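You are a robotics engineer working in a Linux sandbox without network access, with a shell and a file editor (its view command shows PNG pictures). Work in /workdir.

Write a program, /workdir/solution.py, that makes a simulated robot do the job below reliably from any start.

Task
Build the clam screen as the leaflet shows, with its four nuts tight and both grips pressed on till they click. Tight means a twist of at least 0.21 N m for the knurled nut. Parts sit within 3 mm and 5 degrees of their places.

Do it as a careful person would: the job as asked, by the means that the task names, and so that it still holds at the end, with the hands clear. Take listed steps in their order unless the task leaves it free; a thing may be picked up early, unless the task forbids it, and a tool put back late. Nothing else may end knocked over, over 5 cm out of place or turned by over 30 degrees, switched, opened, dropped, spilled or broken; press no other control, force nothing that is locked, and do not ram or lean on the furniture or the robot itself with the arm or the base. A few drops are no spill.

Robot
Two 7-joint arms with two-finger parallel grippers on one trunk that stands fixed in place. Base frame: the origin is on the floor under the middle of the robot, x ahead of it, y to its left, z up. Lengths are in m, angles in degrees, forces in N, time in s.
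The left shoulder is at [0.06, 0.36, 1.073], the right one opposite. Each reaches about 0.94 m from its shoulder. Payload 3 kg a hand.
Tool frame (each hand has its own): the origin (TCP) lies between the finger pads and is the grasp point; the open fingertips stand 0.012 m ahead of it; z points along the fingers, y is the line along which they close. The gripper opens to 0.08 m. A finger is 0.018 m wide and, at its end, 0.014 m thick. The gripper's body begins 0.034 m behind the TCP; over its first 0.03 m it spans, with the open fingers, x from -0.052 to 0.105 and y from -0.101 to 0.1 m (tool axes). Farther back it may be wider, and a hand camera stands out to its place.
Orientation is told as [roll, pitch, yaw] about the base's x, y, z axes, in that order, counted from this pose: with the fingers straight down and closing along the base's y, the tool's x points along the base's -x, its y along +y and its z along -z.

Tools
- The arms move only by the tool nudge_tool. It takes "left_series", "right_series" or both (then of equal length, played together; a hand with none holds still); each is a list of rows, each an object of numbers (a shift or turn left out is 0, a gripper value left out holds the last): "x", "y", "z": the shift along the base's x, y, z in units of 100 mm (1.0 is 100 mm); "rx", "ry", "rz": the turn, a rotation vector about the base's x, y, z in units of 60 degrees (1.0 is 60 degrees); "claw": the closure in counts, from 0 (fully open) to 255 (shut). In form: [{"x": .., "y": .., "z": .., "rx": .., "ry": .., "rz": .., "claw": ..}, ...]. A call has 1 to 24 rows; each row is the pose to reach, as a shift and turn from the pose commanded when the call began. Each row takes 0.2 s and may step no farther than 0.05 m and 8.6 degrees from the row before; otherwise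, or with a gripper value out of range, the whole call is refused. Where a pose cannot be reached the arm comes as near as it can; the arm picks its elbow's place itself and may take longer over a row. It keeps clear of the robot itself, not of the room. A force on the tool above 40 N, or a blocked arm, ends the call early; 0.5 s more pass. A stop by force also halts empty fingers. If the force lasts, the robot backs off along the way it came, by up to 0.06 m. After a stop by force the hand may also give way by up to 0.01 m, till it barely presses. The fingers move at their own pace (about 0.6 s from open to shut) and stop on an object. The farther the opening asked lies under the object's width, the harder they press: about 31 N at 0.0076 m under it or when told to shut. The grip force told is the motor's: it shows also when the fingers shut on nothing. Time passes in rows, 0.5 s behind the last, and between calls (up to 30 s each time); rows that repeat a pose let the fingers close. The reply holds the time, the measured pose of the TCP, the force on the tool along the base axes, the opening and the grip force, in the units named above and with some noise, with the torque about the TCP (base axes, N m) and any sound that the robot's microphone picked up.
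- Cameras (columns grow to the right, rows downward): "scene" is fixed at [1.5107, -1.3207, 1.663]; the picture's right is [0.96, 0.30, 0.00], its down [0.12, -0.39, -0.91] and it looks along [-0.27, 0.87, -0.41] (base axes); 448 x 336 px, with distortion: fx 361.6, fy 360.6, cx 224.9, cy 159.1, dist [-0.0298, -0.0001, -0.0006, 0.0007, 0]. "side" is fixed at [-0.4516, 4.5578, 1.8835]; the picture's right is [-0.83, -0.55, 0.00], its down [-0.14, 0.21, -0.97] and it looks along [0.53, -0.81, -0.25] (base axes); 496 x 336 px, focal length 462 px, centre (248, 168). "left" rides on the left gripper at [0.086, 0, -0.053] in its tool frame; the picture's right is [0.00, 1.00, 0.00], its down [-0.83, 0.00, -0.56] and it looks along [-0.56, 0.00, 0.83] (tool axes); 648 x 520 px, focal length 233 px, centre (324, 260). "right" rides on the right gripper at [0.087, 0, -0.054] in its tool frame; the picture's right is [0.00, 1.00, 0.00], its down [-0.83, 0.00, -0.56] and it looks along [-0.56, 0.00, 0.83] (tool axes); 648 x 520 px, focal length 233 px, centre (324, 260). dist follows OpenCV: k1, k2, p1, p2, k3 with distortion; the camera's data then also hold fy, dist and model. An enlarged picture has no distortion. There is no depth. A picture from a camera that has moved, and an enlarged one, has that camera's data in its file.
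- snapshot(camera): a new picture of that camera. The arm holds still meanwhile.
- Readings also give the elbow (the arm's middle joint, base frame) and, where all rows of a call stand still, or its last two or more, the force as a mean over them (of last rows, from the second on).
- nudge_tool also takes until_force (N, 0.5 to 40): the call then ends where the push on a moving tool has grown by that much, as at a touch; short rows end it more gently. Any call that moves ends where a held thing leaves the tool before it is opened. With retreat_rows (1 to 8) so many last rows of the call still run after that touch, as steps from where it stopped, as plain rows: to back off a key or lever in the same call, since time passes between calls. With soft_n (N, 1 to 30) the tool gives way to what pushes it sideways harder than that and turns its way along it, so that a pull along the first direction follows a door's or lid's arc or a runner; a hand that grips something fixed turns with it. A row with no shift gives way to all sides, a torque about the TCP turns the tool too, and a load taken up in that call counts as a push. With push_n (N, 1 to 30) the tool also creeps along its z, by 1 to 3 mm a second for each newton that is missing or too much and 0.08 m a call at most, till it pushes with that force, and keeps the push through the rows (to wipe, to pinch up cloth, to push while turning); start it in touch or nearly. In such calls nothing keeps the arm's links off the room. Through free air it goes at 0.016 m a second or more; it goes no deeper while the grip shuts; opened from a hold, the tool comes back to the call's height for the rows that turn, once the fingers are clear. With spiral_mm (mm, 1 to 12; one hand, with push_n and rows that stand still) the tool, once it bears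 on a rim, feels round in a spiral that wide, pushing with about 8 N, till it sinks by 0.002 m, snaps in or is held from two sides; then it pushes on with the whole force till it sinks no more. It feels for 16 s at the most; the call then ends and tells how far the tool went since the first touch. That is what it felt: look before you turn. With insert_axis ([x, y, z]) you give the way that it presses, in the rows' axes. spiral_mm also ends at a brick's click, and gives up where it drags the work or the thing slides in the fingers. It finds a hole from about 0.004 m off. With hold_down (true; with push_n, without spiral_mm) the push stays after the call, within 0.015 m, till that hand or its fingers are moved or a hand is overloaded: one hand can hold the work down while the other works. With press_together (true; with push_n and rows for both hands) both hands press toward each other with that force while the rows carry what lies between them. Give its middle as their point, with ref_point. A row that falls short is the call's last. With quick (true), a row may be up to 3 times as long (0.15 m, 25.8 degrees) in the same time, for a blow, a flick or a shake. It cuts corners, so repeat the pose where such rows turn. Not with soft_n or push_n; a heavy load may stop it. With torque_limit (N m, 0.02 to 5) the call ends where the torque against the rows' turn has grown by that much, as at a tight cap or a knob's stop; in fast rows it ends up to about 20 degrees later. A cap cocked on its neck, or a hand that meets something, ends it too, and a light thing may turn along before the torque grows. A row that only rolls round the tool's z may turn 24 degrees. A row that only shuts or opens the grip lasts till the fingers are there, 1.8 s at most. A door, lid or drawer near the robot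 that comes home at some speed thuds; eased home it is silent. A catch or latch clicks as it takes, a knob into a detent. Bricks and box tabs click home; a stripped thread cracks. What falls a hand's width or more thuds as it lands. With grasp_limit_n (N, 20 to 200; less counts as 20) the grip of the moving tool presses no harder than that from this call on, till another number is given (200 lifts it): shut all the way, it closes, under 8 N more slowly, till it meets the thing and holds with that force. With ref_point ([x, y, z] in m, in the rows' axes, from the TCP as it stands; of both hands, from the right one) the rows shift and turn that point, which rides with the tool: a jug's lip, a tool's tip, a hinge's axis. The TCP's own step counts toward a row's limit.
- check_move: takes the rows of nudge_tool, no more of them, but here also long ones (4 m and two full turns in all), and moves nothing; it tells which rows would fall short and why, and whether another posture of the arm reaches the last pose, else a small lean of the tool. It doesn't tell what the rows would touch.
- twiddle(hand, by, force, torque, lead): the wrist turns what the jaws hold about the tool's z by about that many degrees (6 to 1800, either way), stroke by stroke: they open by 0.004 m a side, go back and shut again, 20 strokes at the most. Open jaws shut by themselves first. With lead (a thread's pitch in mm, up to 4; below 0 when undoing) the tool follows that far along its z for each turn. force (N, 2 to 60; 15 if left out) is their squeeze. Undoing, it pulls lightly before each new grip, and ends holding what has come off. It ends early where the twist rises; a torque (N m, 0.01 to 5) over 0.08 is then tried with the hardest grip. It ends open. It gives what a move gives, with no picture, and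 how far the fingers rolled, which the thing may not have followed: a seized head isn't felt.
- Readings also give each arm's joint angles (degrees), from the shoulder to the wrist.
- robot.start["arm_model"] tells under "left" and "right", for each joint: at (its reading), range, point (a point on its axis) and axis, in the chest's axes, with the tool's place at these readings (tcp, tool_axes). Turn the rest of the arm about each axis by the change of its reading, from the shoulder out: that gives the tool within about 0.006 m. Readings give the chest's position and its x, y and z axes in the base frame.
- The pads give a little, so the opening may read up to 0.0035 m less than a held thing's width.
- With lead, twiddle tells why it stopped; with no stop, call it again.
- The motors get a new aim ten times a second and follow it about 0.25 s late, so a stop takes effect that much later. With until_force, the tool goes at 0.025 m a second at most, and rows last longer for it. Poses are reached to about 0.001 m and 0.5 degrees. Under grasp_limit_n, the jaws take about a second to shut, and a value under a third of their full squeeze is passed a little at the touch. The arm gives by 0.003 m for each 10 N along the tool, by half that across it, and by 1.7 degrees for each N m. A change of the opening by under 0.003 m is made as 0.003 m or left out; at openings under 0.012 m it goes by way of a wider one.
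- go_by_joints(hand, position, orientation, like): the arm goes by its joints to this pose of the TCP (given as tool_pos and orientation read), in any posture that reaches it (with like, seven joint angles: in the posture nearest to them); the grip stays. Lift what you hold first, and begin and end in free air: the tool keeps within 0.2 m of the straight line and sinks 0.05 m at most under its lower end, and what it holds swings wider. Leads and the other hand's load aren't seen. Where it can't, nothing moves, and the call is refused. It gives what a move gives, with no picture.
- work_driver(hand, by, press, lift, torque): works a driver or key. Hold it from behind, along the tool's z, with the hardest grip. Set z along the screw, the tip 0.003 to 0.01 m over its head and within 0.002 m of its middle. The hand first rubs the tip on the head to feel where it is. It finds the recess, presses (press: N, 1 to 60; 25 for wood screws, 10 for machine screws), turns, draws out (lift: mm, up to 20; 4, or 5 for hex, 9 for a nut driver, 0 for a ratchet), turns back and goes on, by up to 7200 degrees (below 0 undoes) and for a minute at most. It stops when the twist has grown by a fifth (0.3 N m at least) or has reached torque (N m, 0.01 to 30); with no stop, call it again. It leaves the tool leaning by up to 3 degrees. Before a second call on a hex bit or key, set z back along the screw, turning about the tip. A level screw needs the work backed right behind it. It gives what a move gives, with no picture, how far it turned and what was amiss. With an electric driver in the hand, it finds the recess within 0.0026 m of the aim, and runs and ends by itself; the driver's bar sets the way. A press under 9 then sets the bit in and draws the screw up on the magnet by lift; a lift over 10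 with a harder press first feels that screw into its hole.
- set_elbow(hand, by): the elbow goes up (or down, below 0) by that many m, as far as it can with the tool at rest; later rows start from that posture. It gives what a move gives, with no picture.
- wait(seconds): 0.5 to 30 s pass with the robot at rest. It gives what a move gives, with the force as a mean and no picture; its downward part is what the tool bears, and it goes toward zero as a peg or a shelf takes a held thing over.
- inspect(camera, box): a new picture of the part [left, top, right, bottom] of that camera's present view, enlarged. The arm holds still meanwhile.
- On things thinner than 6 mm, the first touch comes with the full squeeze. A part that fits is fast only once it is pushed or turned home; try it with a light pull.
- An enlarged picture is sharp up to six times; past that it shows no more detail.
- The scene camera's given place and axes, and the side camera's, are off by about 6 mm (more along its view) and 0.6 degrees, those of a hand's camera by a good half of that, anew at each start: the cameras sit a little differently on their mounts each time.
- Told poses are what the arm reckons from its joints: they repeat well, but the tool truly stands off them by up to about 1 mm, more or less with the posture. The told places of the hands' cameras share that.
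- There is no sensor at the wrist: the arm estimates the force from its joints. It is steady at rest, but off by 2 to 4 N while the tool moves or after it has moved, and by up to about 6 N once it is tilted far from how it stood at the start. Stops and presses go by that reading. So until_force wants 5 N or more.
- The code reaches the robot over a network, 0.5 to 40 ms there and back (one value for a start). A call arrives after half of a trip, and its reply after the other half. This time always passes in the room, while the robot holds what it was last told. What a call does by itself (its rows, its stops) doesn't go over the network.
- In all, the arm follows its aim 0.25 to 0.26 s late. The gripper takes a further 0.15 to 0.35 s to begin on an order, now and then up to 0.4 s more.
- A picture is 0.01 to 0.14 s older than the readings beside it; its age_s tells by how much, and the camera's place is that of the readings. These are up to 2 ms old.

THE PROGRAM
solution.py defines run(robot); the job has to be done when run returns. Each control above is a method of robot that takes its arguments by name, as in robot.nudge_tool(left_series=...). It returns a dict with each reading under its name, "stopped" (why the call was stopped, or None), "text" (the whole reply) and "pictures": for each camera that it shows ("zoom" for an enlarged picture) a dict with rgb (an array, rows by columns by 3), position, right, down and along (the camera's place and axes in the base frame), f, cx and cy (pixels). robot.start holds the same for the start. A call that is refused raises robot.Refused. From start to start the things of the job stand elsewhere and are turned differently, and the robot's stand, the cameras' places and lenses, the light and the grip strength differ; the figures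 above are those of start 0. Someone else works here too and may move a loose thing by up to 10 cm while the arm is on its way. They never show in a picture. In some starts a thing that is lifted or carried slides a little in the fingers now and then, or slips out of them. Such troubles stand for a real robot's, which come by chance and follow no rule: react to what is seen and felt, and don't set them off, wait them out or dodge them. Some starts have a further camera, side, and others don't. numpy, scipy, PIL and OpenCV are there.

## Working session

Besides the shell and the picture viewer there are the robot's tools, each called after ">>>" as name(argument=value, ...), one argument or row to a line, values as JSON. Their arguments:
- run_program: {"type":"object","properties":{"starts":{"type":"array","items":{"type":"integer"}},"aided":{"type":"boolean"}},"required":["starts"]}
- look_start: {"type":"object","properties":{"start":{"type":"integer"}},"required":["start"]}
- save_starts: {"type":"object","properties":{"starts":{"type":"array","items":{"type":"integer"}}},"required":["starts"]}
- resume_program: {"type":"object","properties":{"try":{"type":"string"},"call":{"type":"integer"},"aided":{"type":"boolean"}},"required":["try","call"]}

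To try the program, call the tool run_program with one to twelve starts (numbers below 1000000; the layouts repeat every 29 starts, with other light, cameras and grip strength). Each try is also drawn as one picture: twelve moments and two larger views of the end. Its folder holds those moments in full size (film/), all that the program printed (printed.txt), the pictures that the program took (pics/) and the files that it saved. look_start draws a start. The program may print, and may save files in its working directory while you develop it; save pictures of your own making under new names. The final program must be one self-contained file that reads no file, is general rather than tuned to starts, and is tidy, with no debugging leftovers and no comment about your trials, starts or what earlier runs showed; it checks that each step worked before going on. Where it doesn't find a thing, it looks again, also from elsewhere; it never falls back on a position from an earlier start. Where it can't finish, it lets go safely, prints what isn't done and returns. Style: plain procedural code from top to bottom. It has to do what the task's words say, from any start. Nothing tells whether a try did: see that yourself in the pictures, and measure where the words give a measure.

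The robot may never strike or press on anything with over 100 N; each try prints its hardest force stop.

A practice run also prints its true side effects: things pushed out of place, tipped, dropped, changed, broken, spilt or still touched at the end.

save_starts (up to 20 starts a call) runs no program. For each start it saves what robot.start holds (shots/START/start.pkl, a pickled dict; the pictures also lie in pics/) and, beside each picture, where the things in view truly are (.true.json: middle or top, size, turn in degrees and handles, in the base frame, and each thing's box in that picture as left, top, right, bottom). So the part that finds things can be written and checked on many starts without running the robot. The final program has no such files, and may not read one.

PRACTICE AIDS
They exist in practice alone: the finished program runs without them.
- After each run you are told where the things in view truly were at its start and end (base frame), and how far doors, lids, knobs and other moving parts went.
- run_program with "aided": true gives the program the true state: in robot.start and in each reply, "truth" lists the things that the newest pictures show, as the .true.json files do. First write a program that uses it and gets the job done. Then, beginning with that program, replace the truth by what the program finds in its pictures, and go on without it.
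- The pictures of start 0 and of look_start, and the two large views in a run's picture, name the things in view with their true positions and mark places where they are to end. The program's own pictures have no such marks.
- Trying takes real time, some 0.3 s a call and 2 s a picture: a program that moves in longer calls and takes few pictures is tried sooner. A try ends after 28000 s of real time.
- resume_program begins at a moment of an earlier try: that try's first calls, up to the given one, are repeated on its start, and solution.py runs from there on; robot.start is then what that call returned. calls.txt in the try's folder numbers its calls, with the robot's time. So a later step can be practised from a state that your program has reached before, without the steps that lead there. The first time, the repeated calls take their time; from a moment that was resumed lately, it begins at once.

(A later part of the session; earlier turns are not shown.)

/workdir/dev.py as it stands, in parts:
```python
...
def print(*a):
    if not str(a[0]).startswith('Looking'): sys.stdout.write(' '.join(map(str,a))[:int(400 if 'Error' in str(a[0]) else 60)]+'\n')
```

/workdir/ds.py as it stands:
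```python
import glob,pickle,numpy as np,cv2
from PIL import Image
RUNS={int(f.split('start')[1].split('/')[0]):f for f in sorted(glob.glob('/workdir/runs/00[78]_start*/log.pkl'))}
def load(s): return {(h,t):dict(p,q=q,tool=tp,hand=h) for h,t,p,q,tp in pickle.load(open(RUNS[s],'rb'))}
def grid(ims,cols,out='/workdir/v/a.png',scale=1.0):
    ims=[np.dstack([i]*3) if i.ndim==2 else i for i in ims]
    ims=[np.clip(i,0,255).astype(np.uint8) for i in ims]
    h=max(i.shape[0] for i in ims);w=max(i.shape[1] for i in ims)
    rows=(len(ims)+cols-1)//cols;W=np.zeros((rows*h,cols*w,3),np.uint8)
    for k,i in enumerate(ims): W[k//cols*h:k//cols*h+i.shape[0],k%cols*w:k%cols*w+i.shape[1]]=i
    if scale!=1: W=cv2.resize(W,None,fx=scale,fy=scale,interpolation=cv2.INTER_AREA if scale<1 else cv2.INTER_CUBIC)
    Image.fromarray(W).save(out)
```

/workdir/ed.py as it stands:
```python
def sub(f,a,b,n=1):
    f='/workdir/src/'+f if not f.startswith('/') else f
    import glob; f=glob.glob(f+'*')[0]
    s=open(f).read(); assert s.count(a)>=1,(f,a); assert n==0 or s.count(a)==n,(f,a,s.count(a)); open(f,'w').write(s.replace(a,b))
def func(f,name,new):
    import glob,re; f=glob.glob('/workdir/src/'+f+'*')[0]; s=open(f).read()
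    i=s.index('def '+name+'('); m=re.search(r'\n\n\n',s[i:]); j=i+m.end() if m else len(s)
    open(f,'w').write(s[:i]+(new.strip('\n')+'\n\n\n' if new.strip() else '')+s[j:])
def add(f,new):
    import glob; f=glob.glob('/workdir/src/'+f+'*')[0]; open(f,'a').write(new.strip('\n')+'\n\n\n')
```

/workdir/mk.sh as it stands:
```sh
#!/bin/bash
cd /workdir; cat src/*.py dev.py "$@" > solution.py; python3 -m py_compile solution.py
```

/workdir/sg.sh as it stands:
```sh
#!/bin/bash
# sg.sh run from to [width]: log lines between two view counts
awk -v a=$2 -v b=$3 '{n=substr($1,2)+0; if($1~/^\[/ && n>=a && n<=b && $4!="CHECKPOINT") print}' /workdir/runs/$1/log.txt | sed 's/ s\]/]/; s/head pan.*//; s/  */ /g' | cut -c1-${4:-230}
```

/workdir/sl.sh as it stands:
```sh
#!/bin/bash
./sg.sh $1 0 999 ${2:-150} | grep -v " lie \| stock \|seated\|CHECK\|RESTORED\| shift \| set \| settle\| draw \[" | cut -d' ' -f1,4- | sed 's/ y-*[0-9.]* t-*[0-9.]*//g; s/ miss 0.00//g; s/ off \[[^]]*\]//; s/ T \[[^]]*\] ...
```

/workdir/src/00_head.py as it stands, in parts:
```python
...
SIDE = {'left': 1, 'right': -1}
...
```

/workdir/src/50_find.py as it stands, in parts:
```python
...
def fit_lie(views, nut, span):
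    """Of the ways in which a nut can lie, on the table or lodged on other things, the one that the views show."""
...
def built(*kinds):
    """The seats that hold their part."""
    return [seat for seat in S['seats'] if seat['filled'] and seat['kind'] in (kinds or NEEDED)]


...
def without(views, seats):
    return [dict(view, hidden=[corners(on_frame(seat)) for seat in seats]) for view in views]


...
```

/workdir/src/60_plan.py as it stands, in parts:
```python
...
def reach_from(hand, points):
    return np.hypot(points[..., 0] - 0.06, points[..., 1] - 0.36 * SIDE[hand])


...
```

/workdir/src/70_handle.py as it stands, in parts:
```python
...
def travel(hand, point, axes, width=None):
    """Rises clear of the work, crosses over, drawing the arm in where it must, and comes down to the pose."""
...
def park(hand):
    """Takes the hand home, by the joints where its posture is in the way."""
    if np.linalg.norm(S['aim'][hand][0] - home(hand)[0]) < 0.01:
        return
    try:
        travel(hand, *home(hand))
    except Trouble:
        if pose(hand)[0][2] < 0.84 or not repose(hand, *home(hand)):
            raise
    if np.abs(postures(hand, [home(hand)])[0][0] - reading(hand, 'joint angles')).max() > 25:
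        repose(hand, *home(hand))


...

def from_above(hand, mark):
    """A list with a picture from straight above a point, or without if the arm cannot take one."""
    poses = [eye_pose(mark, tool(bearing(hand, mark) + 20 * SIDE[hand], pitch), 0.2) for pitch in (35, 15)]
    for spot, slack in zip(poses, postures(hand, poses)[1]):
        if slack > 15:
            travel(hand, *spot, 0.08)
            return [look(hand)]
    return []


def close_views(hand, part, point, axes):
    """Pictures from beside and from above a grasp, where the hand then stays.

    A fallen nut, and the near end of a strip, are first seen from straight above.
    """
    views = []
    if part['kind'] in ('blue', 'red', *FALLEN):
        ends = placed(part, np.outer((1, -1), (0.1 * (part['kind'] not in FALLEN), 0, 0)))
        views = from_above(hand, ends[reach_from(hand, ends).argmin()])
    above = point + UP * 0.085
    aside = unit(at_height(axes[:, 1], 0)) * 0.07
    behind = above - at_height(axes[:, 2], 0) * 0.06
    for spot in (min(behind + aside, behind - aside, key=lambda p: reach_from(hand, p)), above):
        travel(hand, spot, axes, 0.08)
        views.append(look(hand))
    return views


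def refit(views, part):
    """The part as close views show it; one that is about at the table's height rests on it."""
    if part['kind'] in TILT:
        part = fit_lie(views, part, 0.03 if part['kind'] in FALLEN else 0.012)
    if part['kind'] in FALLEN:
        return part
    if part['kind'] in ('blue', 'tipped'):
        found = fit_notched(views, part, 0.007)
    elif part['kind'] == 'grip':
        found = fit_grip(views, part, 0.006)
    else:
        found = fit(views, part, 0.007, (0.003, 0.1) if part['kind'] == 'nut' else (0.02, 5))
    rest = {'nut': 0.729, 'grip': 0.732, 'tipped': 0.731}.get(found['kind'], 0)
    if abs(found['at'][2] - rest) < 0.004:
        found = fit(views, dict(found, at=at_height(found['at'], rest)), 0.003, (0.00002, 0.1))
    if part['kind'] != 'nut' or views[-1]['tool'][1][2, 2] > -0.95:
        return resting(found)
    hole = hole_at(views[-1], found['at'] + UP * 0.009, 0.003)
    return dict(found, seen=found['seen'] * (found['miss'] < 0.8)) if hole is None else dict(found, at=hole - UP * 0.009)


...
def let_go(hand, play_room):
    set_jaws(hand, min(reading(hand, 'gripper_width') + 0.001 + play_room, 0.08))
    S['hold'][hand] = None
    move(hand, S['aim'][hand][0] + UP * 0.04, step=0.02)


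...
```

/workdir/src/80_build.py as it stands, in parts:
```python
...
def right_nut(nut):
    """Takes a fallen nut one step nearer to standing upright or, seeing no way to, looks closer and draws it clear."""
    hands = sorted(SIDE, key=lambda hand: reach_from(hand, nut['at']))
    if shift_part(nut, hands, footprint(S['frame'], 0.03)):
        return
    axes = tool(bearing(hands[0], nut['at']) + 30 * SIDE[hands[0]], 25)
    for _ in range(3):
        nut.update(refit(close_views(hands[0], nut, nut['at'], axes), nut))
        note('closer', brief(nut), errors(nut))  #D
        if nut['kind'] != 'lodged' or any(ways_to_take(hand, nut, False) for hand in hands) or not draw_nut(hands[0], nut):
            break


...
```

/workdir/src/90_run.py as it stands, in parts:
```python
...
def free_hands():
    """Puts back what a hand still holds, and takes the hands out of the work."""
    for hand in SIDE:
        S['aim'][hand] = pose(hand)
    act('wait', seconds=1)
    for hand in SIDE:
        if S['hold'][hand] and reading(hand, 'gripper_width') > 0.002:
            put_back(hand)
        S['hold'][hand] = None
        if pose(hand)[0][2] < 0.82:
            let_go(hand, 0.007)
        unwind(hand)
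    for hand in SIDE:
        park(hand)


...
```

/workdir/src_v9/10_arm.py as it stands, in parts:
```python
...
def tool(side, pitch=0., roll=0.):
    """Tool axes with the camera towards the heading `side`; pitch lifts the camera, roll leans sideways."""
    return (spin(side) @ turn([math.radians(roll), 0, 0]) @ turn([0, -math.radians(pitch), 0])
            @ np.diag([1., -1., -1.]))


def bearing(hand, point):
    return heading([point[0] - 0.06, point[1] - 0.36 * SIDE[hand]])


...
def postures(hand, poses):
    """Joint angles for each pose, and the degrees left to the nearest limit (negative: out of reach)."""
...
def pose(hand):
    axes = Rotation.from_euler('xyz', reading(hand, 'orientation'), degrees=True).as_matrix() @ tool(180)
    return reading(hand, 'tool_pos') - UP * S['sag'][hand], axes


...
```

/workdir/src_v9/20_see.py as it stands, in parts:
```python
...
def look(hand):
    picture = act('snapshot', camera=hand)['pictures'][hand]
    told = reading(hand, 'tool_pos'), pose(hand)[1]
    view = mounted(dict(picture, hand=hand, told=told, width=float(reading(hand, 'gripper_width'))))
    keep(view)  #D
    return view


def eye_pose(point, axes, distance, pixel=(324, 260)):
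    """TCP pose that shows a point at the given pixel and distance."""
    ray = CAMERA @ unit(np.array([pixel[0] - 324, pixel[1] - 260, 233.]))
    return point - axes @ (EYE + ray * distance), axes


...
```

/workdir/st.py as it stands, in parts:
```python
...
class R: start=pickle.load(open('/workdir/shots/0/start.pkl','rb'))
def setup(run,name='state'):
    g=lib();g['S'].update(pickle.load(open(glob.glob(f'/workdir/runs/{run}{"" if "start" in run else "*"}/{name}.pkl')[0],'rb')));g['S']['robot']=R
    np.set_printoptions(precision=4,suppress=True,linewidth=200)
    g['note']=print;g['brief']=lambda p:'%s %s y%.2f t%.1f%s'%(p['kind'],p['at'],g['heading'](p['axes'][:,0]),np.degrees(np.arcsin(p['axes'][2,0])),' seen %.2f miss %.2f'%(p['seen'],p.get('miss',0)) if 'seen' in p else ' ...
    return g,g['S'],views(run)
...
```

>>> resume_program(
  try="039_start651",
  call=438,
  aided=true,
)

```text
start 651: the program ran to its end; ended at 1248 s after 211 calls; force stops 0; side effects: none; picture: runs/044_start651/film.png
truly, at the start (base frame, m): screen frame middle [0.785, 0.006, 0.749], turned -86.0 degrees; notched strip middle [0.779, 0.227, 0.74], turned -5.0 degrees; clamp strip middle [0.784, 0.281, 0.736], turned -5.0 degrees; notched strip middle [0.788, 0.335, 0.74], turned -5.0 degrees; clamp strip middle [0.774, 0.422, 0.731], turned 168.0 degrees; screen bar middle [0.592, -0.3, 0.738], turned -15.0 degrees; screen bar middle [0.633, -0.311, 0.738], turned -15.0 degrees; screen bar middle [0.675, -0.322, 0.738], turned -15.0 degrees; screen bar middle [0.716, -0.334, 0.738], turned -15.0 degrees; screen bar middle [0.758, -0.345, 0.738], turned -15.0 degrees; screen bar middle [0.799, -0.356, 0.738], turned -15.0 degrees; screen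 bar middle [0.842, -0.368, 0.738], turned 165.0 degrees; hand grip middle [0.569, -0.016, 0.732], turned -174.0 degrees; hand grip middle [0.633, -0.147, 0.732], turned -121.0 degrees; knurled nut middle [0.643, -0.002, 0.729], turned 130.0 degrees; knurled nut middle [0.569, -0.071, 0.729], turned 52.0 degrees
truly, at the end (base frame, m): screen frame middle [0.665, 0.01, 0.749], turned -86.0 degrees; notched strip middle [0.58, 0.003, 0.748], turned 94.0 degrees; clamp strip middle [0.75, 0.017, 0.76], turned -86.0 degrees; notched strip middle [0.751, 0.016, 0.748], turned -86.0 degrees; clamp strip middle [0.579, 0.003, 0.76], turned -86.0 degrees; screen bar middle [0.666, 0.01, 0.752], turned -86.0 degrees; screen bar middle [0.673, -0.089, 0.752], turned -86.0 degrees; screen bar middle [0.67, -0.056, 0.752], turned -86.0 degrees; screen bar middle [0.668, -0.023, 0.752], turned 94.0 degrees; screen bar middle [0.664, 0.043, 0.752], turned -86.0 degrees; screen bar middle [0.661, 0.076, 0.752], turned -86.0 degrees; screen bar middle [0.659, 0.108, 0.752], turned -86.0 degrees; hand grip middle [0.711, -0.544, 0.732], turned 65.0 degrees; knurled nut middle [0.692, -0.362, 0.734], turned -88.0 degrees; knurled nut middle [0.721, -0.214, 0.729], turned 139.0 degrees; knurled nut middle [0.611, 0.238, 0.729], turned -7.0 degrees
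done 4 0
```

>>> resume_program(
  try="039_start653",
  call=435,
  aided=true,
)

```text
start 653: the program ran to its end; ended at 1006 s after 89 calls; force stops 0; side effects: none; picture: runs/045_start653/film.png
truly, at the start (base frame, m): screen frame middle [0.784, 0.042, 0.749], turned -90.0 degrees; notched strip middle [0.766, 0.28, 0.74], turned -5.0 degrees; clamp strip middle [0.771, 0.334, 0.736], turned -5.0 degrees; notched strip middle [0.775, 0.388, 0.74], turned -5.0 degrees; clamp strip middle [0.851, 0.487, 0.727], turned 10.0 degrees; screen bar middle [0.639, -0.246, 0.738], turned -21.0 degrees; screen bar middle [0.679, -0.261, 0.738], turned -21.0 degrees; screen bar middle [0.719, -0.277, 0.738], turned -21.0 degrees; screen bar middle [0.759, -0.293, 0.738], turned -21.0 degrees; screen bar middle [0.799, -0.308, 0.738], turned -21.0 degrees; screen bar middle [0.839, -0.324, 0.738], turned -21.0 degrees; screen bar middle [0.881, -0.34, 0.738], turned 159.0 degrees; hand grip middle [0.584, 0.139, 0.732], turned 94.0 degrees; hand grip middle [0.555, -0.11, 0.732], turned 120.0 degrees; knurled nut middle [0.526, 0.189, 0.729], turned 79.0 degrees; knurled nut middle [0.601, -0.012, 0.729], turned 79.0 degrees
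truly, at the end (base frame, m): screen frame middle [0.661, 0.03, 0.749], turned -90.0 degrees; notched strip middle [0.747, 0.03, 0.748], turned -90.0 degrees; clamp strip middle [0.746, 0.03, 0.76], turned -90.0 degrees; notched strip middle [0.576, 0.03, 0.748], turned -90.0 degrees; clamp strip middle [0.575, 0.029, 0.76], turned 90.0 degrees; screen bar middle [0.662, 0.03, 0.752], turned 90.0 degrees; screen bar middle [0.662, -0.069, 0.752], turned -90.0 degrees; screen bar middle [0.663, -0.036, 0.752], turned -90.0 degrees; screen bar middle [0.661, -0.003, 0.752], turned -90.0 degrees; screen bar middle [0.662, 0.063, 0.752], turned -90.0 degrees; screen bar middle [0.662, 0.096, 0.752], turned -90.0 degrees; screen bar middle [0.661, 0.129, 0.752], turned 90.0 degrees; hand grip middle [0.693, 0.536, 0.732], turned -65.0 degrees; hand grip middle [0.716, -0.447, 0.732], turned 47.0 degrees; knurled nut middle [0.599, 0.258, 0.729], turned 18.0 degrees; knurled nut middle [0.736, -0.284, 0.729], turned 6.0 degrees
done 4 0
```

>>> resume_program(
  try="039_start657",
  call=441,
  aided=true,
)

```text
start 657: the program ran to its end; ended at 985 s after 80 calls; force stops 0; side effects: none; picture: runs/046_start657/film.png
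truly, at the start (base frame, m): screen frame middle [0.784, -0.124, 0.749], turned -94.0 degrees; notched strip middle [0.73, 0.129, 0.74], turned 0.0 degrees; clamp strip middle [0.73, 0.183, 0.736], turned 0.0 degrees; notched strip middle [0.73, 0.237, 0.74], turned 0.0 degrees; clamp strip middle [0.738, 0.334, 0.732], turned 168.0 degrees; screen bar middle [0.59, -0.405, 0.738], turned 1.0 degrees; screen bar middle [0.633, -0.404, 0.738], turned 1.0 degrees; screen bar middle [0.676, -0.403, 0.738], turned 1.0 degrees; screen bar middle [0.719, -0.402, 0.738], turned 1.0 degrees; screen bar middle [0.762, -0.401, 0.738], turned 1.0 degrees; screen bar middle [0.805, -0.4, 0.738], turned 1.0 degrees; screen bar middle [0.849, -0.399, 0.738], turned -179.0 degrees; hand grip middle [0.833, 0.073, 0.732], turned -3.0 degrees; hand grip middle [0.625, -0.117, 0.732], turned -87.0 degrees; knurled nut middle [0.617, 0.074, 0.729], turned -150.0 degrees; knurled nut middle [0.639, 0.005, 0.729], turned -149.0 degrees
truly, at the end (base frame, m): screen frame middle [0.631, -0.061, 0.749], turned -89.0 degrees; notched strip middle [0.546, -0.063, 0.748], turned -89.0 degrees; clamp strip middle [0.545, -0.063, 0.76], turned -89.0 degrees; notched strip middle [0.717, -0.06, 0.748], turned -89.0 degrees; clamp strip middle [0.717, -0.061, 0.76], turned 91.0 degrees; screen bar middle [0.631, -0.061, 0.752], turned -89.0 degrees; screen bar middle [0.632, -0.161, 0.752], turned -89.0 degrees; screen bar middle [0.631, -0.127, 0.752], turned -89.0 degrees; screen bar middle [0.632, -0.095, 0.752], turned -89.0 degrees; screen bar middle [0.63, -0.029, 0.752], turned -89.0 degrees; screen bar middle [0.63, 0.004, 0.752], turned -89.0 degrees; screen bar middle [0.63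, 0.037, 0.752], turned -89.0 degrees; hand grip middle [0.78, 0.402, 0.732], turned -77.0 degrees; hand grip middle [0.666, -0.607, 0.732], turned -102.0 degrees; knurled nut middle [0.616, -0.292, 0.729], turned -85.0 degrees; knurled nut middle [0.686, 0.016, 0.734], turned 41.0 degrees
ons)
  File "solution.py", line 197, in advance
    return p
```

```bash
cd /workdir; for r in 044_start651 045_start653 046_start657; do echo == $r; ./sl.sh $r 130; done
```

```text
== 044_start651
[4 LOOSE ['L [ 0.709 -0.039 0.756] seen 0.79', 'L [ 0.641 -0.071 0.756]
[7 closer L [ 0.707 -0.039 0.756] seen 0.90 E1,0,3
[10 take right L [ 0.707 -0.039 0.756] seen 0.90 -> L [ 0.708 -0.039 0.757 ]
[10 gripped r [ 0.705 -0.034 0.772] F [0.4, -0.8, 0.0] w 0.026 25.7 
[10 MOVED
[13 take right L [ 0.641 -0.071 0.756] seen 0.76 -> L [ 0.615 -0.045 0.763 ] y0.00 
[16 closer L [ 0.617 -0.044 0.76 ] seen 0.87 E-2,3,-1
[19 closer L [ 0.617 -0.044 0.76 ] seen 0.87 E-2,3,-1
[22 closer L [ 0.617 -0.044 0.76 ] seen 0.87 E-2,3,-1
[22 STUCK L [ 0.617 -0.044 0.76 ] seen 0.87 E-2,3,-1
[25 closer L [ 0.614 -0.044 0.76 ] seen 0.85 E1,3,-1
[28 closer L [ 0.614 -0.041 0.757 ] seen 0.86 E1,0,2
[31 closer L [ 0.616 -0.043 0.76 ] seen 0.85 E-1,2,-1
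[34 closer L [ 0.617 -0.044 0.76 ] seen 0.88 E-2,3,-1
[34 STUCK L [ 0.617 -0.044 0.76 ] seen 0.88 E-2,3,-1
[37 closer L [0.610 0.121 0.747 ] seen 0.80 E-0,-0,3
[37 drawn l [0.646 0.125 0.776] F [-0.3, -0.4, 1.3] w 0 17.1 
[40 closer L [0.621 0.121 0.748] seen 0.75 E-0,1,4
[43 take left L [0.621 0.121 0.748] seen 0.75 -> L [0.621 0.122 0.750] y-18.71 
[46 closer L [0.621 0.121 0.748] seen 0.76 E-0,1,4
[49 take left L [0.621 0.121 0.748] seen 0.76 -> L [0.622 0.121 0.748]
[49 gripped l [0.622 0.130 0.761] F [-0.5, -0.6, 1.5] w 0.027 26 
[49 STUCK L [0.622 0.121 0.748] seen 0.68 E-1,1,4
[53 LOOSE ['nut [0.610 0.238 0.729 ] seen 0.88', 'L [ 0.615 -0.040 0.756] se
[56 closer L [ 0.617 -0.044 0.76 ] seen 0.89 E-2,3,-1
[56 drawn r [ 0.644 -0.038 0.790] F [1.5, -0.7, 6.4] w 0 20.3 
[59 closer L [ 0.641 -0.073 0.757 ] seen 0.84 E-15,32,6
[62 take right L [ 0.641 -0.073 0.757 ] seen 0.84 -> L [ 0.641 -0.073 0.757 ] y-
[62 gripped r [ 0.640 -0.074 0.765] F [0.3, -1.7, 0.4] w 0.027 25.5 
[62 MOVED
[65 take right L [ 0.642 -0.070 0.756] seen 0.75 -> L [ 0.625 -0.040 0.76 ]
[65 gripped r [ 0.623 -0.036 0.779] F [0.3, 0.1, -0.1] w 0.017 26 
[65 MOVED
[69 LOOSE ['nut [0.610 0.238 0.729 ] seen 0.88', 'nut [ 0.628 -0.307 0.729 ] seen
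[70 TOP end
[70 END
== 045_start653
[4 LOOSE ['nut [ 0.552 -0.243 0.729 ] seen 0.81', 'L [ 0.602 -0.025 0.764 ] s
[7 take right L [ 0.602 -0.025 0.764 ] seen 0.81 -> L [ 0.600 -0.027 0.777 ] y-87.17
[7 gripped r [ 0.603 -0.025 0.780] F [1.2, -1.1, 0.8] w 0.028 39.1 
[7 MOVED
[10 take right L [ 0.627 -0.018 0.757 ] seen 0.81 -> L [ 0.628 -0.018 0.761 ] y-0.8
[10 gripped r [ 0.628 -0.018 0.772] F [-1.3, -0.7, -0.2] w 0.026 39.1 
[10 MOVED
[13 closer L [0.622 0.147 0.746 ] seen 0.90 E1,1,-2
[16 closer L [0.623 0.148 0.746 ] seen 0.88 E0,-0,-2
[19 take left L [0.623 0.148 0.746 ] seen 0.88 -> L [0.623 0.147 0.744 ]
[19 gripped l [0.624 0.149 0.759] F [-1.7, 1.1, -0.1] w 0.026 39 
[19 MOVED
[23 LOOSE ['nut [ 0.660 -0.244 0.729 ] seen 0.86', 'nut [0.599 0.258 0.729 ] seen 
[24 TOP end
[24 END
== 046_start657
[4 LOOSE ['L [ 0.596 -0.110 0.767 ] seen 0.89', 'L [ 0.579 -0.144 0.758]
[7 take right L [ 0.596 -0.110 0.767 ] seen 0.89 -> L [ 0.596 -0.111 0.76 ]
[7 gripped r [ 0.596 -0.111 0.768 ] F [0.3, 1.2, -0.2] w 0.026 32.8 
[7 MOVED
[10 take right L [ 0.579 -0.144 0.758] seen 0.79 -> L [ 0.579 -0.144 0.761] y17
[10 gripped r [ 0.582 -0.144 0.770] F [-0.8, 2.0, 2.4] w 0.026 33.7 
[10 MOVED
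[14 LOOSE ['nut [ 0.617 -0.29 0.729 ] seen 0.81', 'on edge [ 0.693 -0.288 0.733] s
[17 closer L [ 0.653 -0.142 0.733] seen 0.63 X
[20 closer L [ 0.653 -0.142 0.733] seen 0.64 X
[23 closer L [ 0.653 -0.142 0.733] seen 0.62 X
[26 closer L [ 0.653 -0.142 0.733] seen 0.63 X
[26 STUCK L [ 0.653 -0.142 0.733] seen 0.63 X
[26 Traceback (most recent call last):
[26 END
```

```bash
cd /workdir; tail -32 runs/046_start657/log.txt | cut -c1-220; tail -4 runs/046_start657/calls.txt; ./sg.sh 044_start651 13 34 200 | grep -v " lie " | head -24
```

```text
[23 c71 970s] closer lodged [ 0.6533 -0.1422  0.7335] y-0.00 t-0.0 seen 0.62 miss 0.00 X
[23 c71 970s] draw [inf inf inf inf inf inf inf inf inf inf inf inf]
[26 c77 978s] lie {'nut': '0.976', 'leaning': '0.942', 'on edge': '1.000', 'upturned': '0.934'} 0.72
[26 c77 978s] closer lodged [ 0.6533 -0.1422  0.7335] y-0.00 t-0.0 seen 0.63 miss 0.00 X
[26 c77 978s] draw [inf inf inf inf inf inf inf inf inf inf inf inf]
[26 c77 978s] STUCK lodged [ 0.6533 -0.1422  0.7335] y-0.00 t-0.0 seen 0.63 miss 0.00 X
[26 c80 985s] Traceback (most recent call last):
  File "solution.py", line 1973, in run
    try: f(robot)
         ~^^^^^^^
  File "solution.py", line 2012, in _exp
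    else: recover()
          ~~~~~~~^^
  File "solution.py", line 1999, in recover
    free_hands(); top_view('end')
    ~~~~~~~~~~^^
  File "solution.py", line 1866, in free_hands
    let_go(hand, 0.007)
    ~~~~~~^^^^^^^^^^^^^
  File "solution.py", line 1379, in let_go
    move(hand, S['aim'][hand][0] + UP * 0.04, step=0.02)
    ~~~~^^^^^^^^^^^^^^^^^^^^^^^^^^^^^^^^^^^^^^^^^^^^^^^^
  File "solution.py", line 201, in move
    stopped = advance(hand, *goal, **options)
  File "solution.py", line 197, in advance
    return play({hand: poses + poses[-1:]}, width, **options)['stopped']
           ~~~~^^^^^^^^^^^^^^^^^^^^^^^^^^^^^^^^^^^^^^^^^^^^^^
  File "solution.py", line 177, in play
    raise Trouble('an arm fell short')
<run_path>.Trouble: an arm fell short

[26 c80 985s] END
518 978.2 s snapshot
519 982.9 s wait
520 984.2 s nudge_tool
521 985.3 s nudge_tool
[13 c39 893s] take right lodged [ 0.6412 -0.0714 0.7561] y0.00 t-0.0 seen 0.76 miss 0.00 -> lodged [ 0.6152 -0.0454 0.763 ] y0.00 t-0.0 seen 0.86 miss 0.00 E-0,4,-4 y75 t40 hold [-0.0029 0. 0.0098] 0.
[16 c45 904s] closer lodged [ 0.6172 -0.0444 0.76 ] y42.71 t-46.8 seen 0.87 miss 0.00 E-2,3,-1 y32 t40
[16 c45 904s] draw [inf inf inf inf inf inf inf inf inf inf inf inf]
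[19 c51 911s] closer lodged [ 0.6172 -0.0444 0.76 ] y42.71 t-46.8 seen 0.87 miss 0.00 E-2,3,-1 y32 t40
[19 c51 911s] draw [inf inf inf inf inf inf inf inf inf inf inf inf]
[22 c57 919s] closer lodged [ 0.6172 -0.0444 0.76 ] y42.71 t-46.8 seen 0.87 miss 0.00 E-2,3,-1 y32 t40
[22 c57 919s] draw [inf inf inf inf inf inf inf inf inf inf inf inf]
[22 c57 919s] STUCK lodged [ 0.6172 -0.0444 0.76 ] y42.71 t-46.8 seen 0.87 miss 0.00 E-2,3,-1 y32 t40
[25 c63 928s] closer lodged [ 0.6144 -0.0443 0.76 ] y0.00 t-0.0 seen 0.85 miss 0.00 E1,3,-1 y75 t40
[25 c63 928s] draw [inf inf inf inf inf inf inf inf inf inf inf inf]
[28 c69 935s] closer lodged [ 0.6144 -0.0413 0.757 ] y0.00 t-0.0 seen 0.86 miss 0.00 E1,0,2 y75 t40
[28 c69 935s] draw [inf inf inf inf inf inf inf inf inf inf inf inf]
[31 c75 943s] closer lodged [ 0.6164 -0.0433 0.76 ] y-107.85 t12.1 seen 0.85 miss 0.00 E-1,2,-1 y3 t40
[31 c75 943s] draw [inf inf inf inf inf inf inf inf inf inf inf inf]
[34 c81 952s] closer lodged [ 0.6174 -0.0443 0.76 ] y-107.85 t12.1 seen 0.88 miss 0.00 E-2,3,-1 y3 t40
[34 c81 952s] draw [inf inf inf inf inf inf inf inf inf inf inf inf]
[34 c81 952s] STUCK lodged [ 0.6174 -0.0443 0.76 ] y-107.85 t12.1 seen 0.88 miss 0.00 E-2,3,-1 y3 t40
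```

```bash
cd /workdir && python3 - <<'E'
from st import *
g,S,V=setup('046_start657')
print(S['reading']['text'][:1500]); print(S['aim'])
print(R.start['arm_model']['right']['range'])
E
```

```text
time_s: 985.3
left_tool_pos: [0.4498, 0.4197, 1.0491]
left_orientation: [0.2, 0.0, -90.0]
left_contact_force: [-1.3, 0.1, -0.6]
left_wrist_torque: [0.12, -0.21, 0.11]
left_gripper_width: 0.0797
left_grasp_force: 0.1
left_joint angles: [-11.9, -25.6, 3.0, 148.3, 1.6, 57.2, -100.0]
left_elbow: [-0.0, 0.3431, 1.3941]
right_tool_pos: [0.6531, -0.1424, 0.8472]
right_orientation: [-0.1, 24.9, 170.1]
right_contact_force: [-0.1, -0.2, -0.3]
right_wrist_torque: [0.03, -0.11, -0.15]
right_gripper_width: 0.08
right_grasp_force: 0.1
right_joint angles: [45.7, 50.2, -31.9, 81.8, -163.5, -33.0, 25.8]
right_elbow: [0.2921, -0.185, 1.221]
right hand out of reach, approached as far as the arm can: row 3 (row 3: joint 5, 6 at its end (1 is at the shoulder); short by 0.012 m and 0.0 degrees)
right joints allow a turn about the tool's z of: [100.0, -230.0]
chest position: [-0.0001, -0.0001, 1.073]
chest axes: [[1.0, 0.0, 0.0], [0.0, 1.0, 0.0], [0.0, 0.0, 1.0]]
{'left': (array([0.4498, 0.4201, 1.0499]), array([[-0.    ,  1.    ,  0.0035],
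       [ 1.    ,  0.    ,  0.    ],
       [ 0.    ,  0.0035, -1.    ]])), 'right': (array([ 0.6531, -0.1424,  0.8473]), array([[ 0.8935, -0.1712,  0.4151],
       [-0.1559, -0.9852, -0.0707],
       [ 0.421 , -0.0016, -0.907 ]]))}
[[-164.0, 164.0], [-99.0, 99.0], [-164.0, 164.0], [6.0, 174.0], [-164.0, 164.0], [-33.0, 179.0], [-209.0, 119.0]]
```

```bash
cd /workdir && python3 - <<'E'
from st import *
g,S,V=setup('046_start657')
for mark in ([0.55,0.06,0.76],[0.55,-0.1,0.76],[0.65,0.14,0.74],[0.75,0.06,0.76],[0.75,-0.1,0.76],[0.68,0.25,0.74],[0.8,0.4,0.74],[0.6,0.4,0.74],[0.9,0.3,0.74]):
    mark=np.array(mark); h='left'
    P=[g['eye_pose'](mark,g['tool'](g['bearing'](h,mark)+20,p),0.2) for p in (35,25,15)]+[(mark+[0,0,0.085],g['tool'](g['bearing'](h,mark)+30,25))]
    j,s=g['postures'](h,P); print(mark,'%.2f'%g['reach_from'](h,mark),[(round(a[4]),round(a[5]),round(b)) for a,b in zip(j,s)])
for y in (0,.34): print(g['postures']('left',[(np.array([.63,y,1.03]),g['tool'](0,28))]))
E
grep -c "fell short" runs/03[4678]*/log.txt | grep -v ":0"
```

```text
[0.55 0.06 0.76] 0.57 [(12, -17, 16), (-35, 1, 34), (-14, 16, 42), (-34, 3, 36)]
[ 0.55 -0.1   0.76] 0.67 [(-6, -8, 25), (-20, 9, 42), (-9, 25, 57), (-24, 12, 45)]
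[0.65 0.14 0.74] 0.63 [(7, -14, 19), (-20, 2, 35), (-10, 18, 51), (-23, 6, 39)]
[0.75 0.06 0.76] 0.75 [(-18, 1, 34), (-15, 17, 50), (-7, 34, 55), (-18, 22, 54)]
[ 0.75 -0.1   0.76] 0.83 [(-19, 11, 44), (-11, 28, 48), (-5, 48, 29), (-14, 34, 37)]
[0.68 0.25 0.74] 0.63 [(7, -14, 19), (-20, 2, 35), (-10, 18, 51), (-23, 6, 39)]
[0.8  0.4  0.74] 0.74 [(-12, -2, 31), (-15, 14, 47), (-7, 31, 56), (-18, 18, 51)]
[0.6  0.4  0.74] 0.54 [(19, -23, 10), (-12, -6, 27), (-16, 11, 35), (-18, -4, 29)]
[0.9  0.3  0.74] 0.84 [(-18, 11, 44), (-11, 29, 43), (-5, 50, 20), (-14, 36, 29)]
(array([[  37.83  ,   14.9443,   -4.2867,  112.5608,  -27.5236,   31.7773, -125.1717]]), array([61.4392]))
(array([[   1.8263,   -2.1802,    0.0192,  138.4193,   -3.2   ,   15.794 , -175.2949]]), array([33.7051]))
runs/034_start203/log.txt:4
```

```bash
cd /workdir && python3 - <<'E'
from ed import *
func('70','from_above','''def viewing_axes(hand, point):
    """Tool axes for looking at a point with the wrist not straight and the arm not stretched."""
    return tool(bearing(hand, point) + 25 * SIDE[hand], np.interp(reach_from(hand, point), (0.55, 0.85), (8, 34)))


def from_above(hand, mark):
    """A list with a picture of a point from above, or an empty one if the arm cannot take it."""
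    spot = eye_pose(mark, viewing_axes(hand, mark), 0.2, (324, 230))
    if postures(hand, [spot])[1][0] < 10:
        return []
    travel(hand, *spot, 0.08)
    return [look(hand)]
''')
sub('70',"A fallen nut, and the near end of a strip, are first seen from straight above.","A fallen nut, and the near end of a strip, are first seen from higher up.")
sub('80',"""    axes = tool(bearing(hands[0], nut['at']) + 30 * SIDE[hands[0]], 25)
    for _ in range(3):
        nut.update(refit(close_views(hands[0], nut, nut['at'], axes), nut))
""","""    for _ in range(3):
        nut.update(refit(close_views(hands[0], nut, nut['at'], viewing_axes(hands[0], nut['at'])), nut))
""")
sub('70',"if pose(hand)[0][2] < 0.84 or not repose","if pose(hand)[0][2] < 0.81 or not repose")
sub('90',"""        if pose(hand)[0][2] < 0.82:
            let_go(hand, 0.007)
""","""        if pose(hand)[0][2] < 0.82:
            with contextlib.suppress(Trouble):
                let_go(hand, 0.007)
""")
sub('70',"part = fit_lie(views, part, 0.03 if","part = fit_lie(without(views, built('nut')), part, 0.03 if")
E
python3 - <<'E'
from st import *
g,S,V=setup('046_start657')
for mark in ([0.5,0.3,0.74],[0.55,0.06,0.76],[0.55,-0.1,0.76],[0.65,0.14,0.74],[0.75,0.06,0.76],[0.75,-0.1,0.76],[0.68,0.25,0.74],[0.8,0.4,0.74],[0.6,0.4,0.74],[0.9,0.3,0.74],[0.95,0.3,0.74]):
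    mark=np.array(mark); h='left'; ax=g['viewing_axes'](h,mark)
    P=[g['eye_pose'](mark,ax,0.2,(324,230)),(mark+[0,0,0.085],ax)]
    j,s=g['postures'](h,P); print(mark,'%.2f'%g['reach_from'](h,mark),[(round(a[4]),round(a[5]),round(b)) for a,b in zip(j,s)],(P[0][0]-mark).round(2))
E
cat e7.py
```

```text
[0.5  0.3  0.74] 0.44 [(-13, 15, 19), (-14, 9, 22)] [-0.01 -0.    0.12]
[0.55 0.06 0.76] 0.57 [(-10, 24, 42), (-9, 20, 46)] [-0.02  0.    0.12]
[ 0.55 -0.1   0.76] 0.67 [(-17, 19, 52), (-14, 18, 51)] [-0.03  0.01  0.12]
[0.65 0.14 0.74] 0.63 [(-14, 19, 49), (-12, 17, 50)] [-0.03 -0.    0.12]
[0.75 0.06 0.76] 0.75 [(-21, 17, 50), (-16, 19, 52)] [-0.05 -0.    0.11]
[ 0.75 -0.1   0.76] 0.83 [(-23, 16, 49), (-18, 22, 41)] [-0.06  0.01  0.11]
[0.68 0.25 0.74] 0.63 [(-14, 19, 49), (-12, 17, 50)] [-0.03 -0.01  0.12]
[0.8  0.4  0.74] 0.74 [(-20, 15, 48), (-15, 17, 50)] [-0.04 -0.02  0.12]
[0.6  0.4  0.74] 0.54 [(-8, 21, 37), (-8, 17, 40)] [-0.01 -0.01  0.12]
[0.9  0.3  0.74] 0.84 [(-22, 14, 47), (-18, 22, 36)] [-0.06 -0.02  0.11]
[0.95 0.3  0.74] 0.89 [(-20, 21, 41), (-10, 39, -24)] [-0.06 -0.02  0.11]
_lift=lift; _N={}; _R=[]
def lift(hand):
    _lift(hand)
    if not _R: _R.append(np.random.default_rng(int(abs(S['frame']['at'][1])*1e6)))
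    r=_R[0]; k=S['hold'][hand]['kind']
    if k in ('blue','bar','red') or k=='grip' and len(built('nut'))==4:
        n=_N[k]=_N.get(k,0)+1
        if k+'*' not in _N: _N[k+'*']={'blue':[r.integers(1,3)],'bar':[r.integers(1,8)],'red':[r.integers(1,3)],'grip':[1,3]}[k]
        if n in _N[k+'*']:
            p,a=S['aim'][hand]; d=unit(at_height(S['frame']['at']-p,0))*r.uniform(0,0.13)
            q=at_height(p,p[2]+r.uniform(0.03,0.075))
            move(hand,q); note('!! DROP',k,np.linalg.norm(d).round(2))
            if np.linalg.norm(d)>0.04: advance(hand,q+d*0.6,step=0.03)
            advance(hand,q+d,width=0.06,step=0.015)
            set_jaws(hand,0.06); set_jaws(hand,0)
            raise Trouble('dropped')
def screw_down(hand,seat):
    seat['fast']=True; move(hand,S['aim'][hand][0]+UP*0.04,step=0.02)
run=guarded(run)
```

```bash
cd /workdir && ./fin.sh && ./mk.sh e5.py
```

```text
unused []
shadows matches {'around'}
1886 lines, longest 130
```

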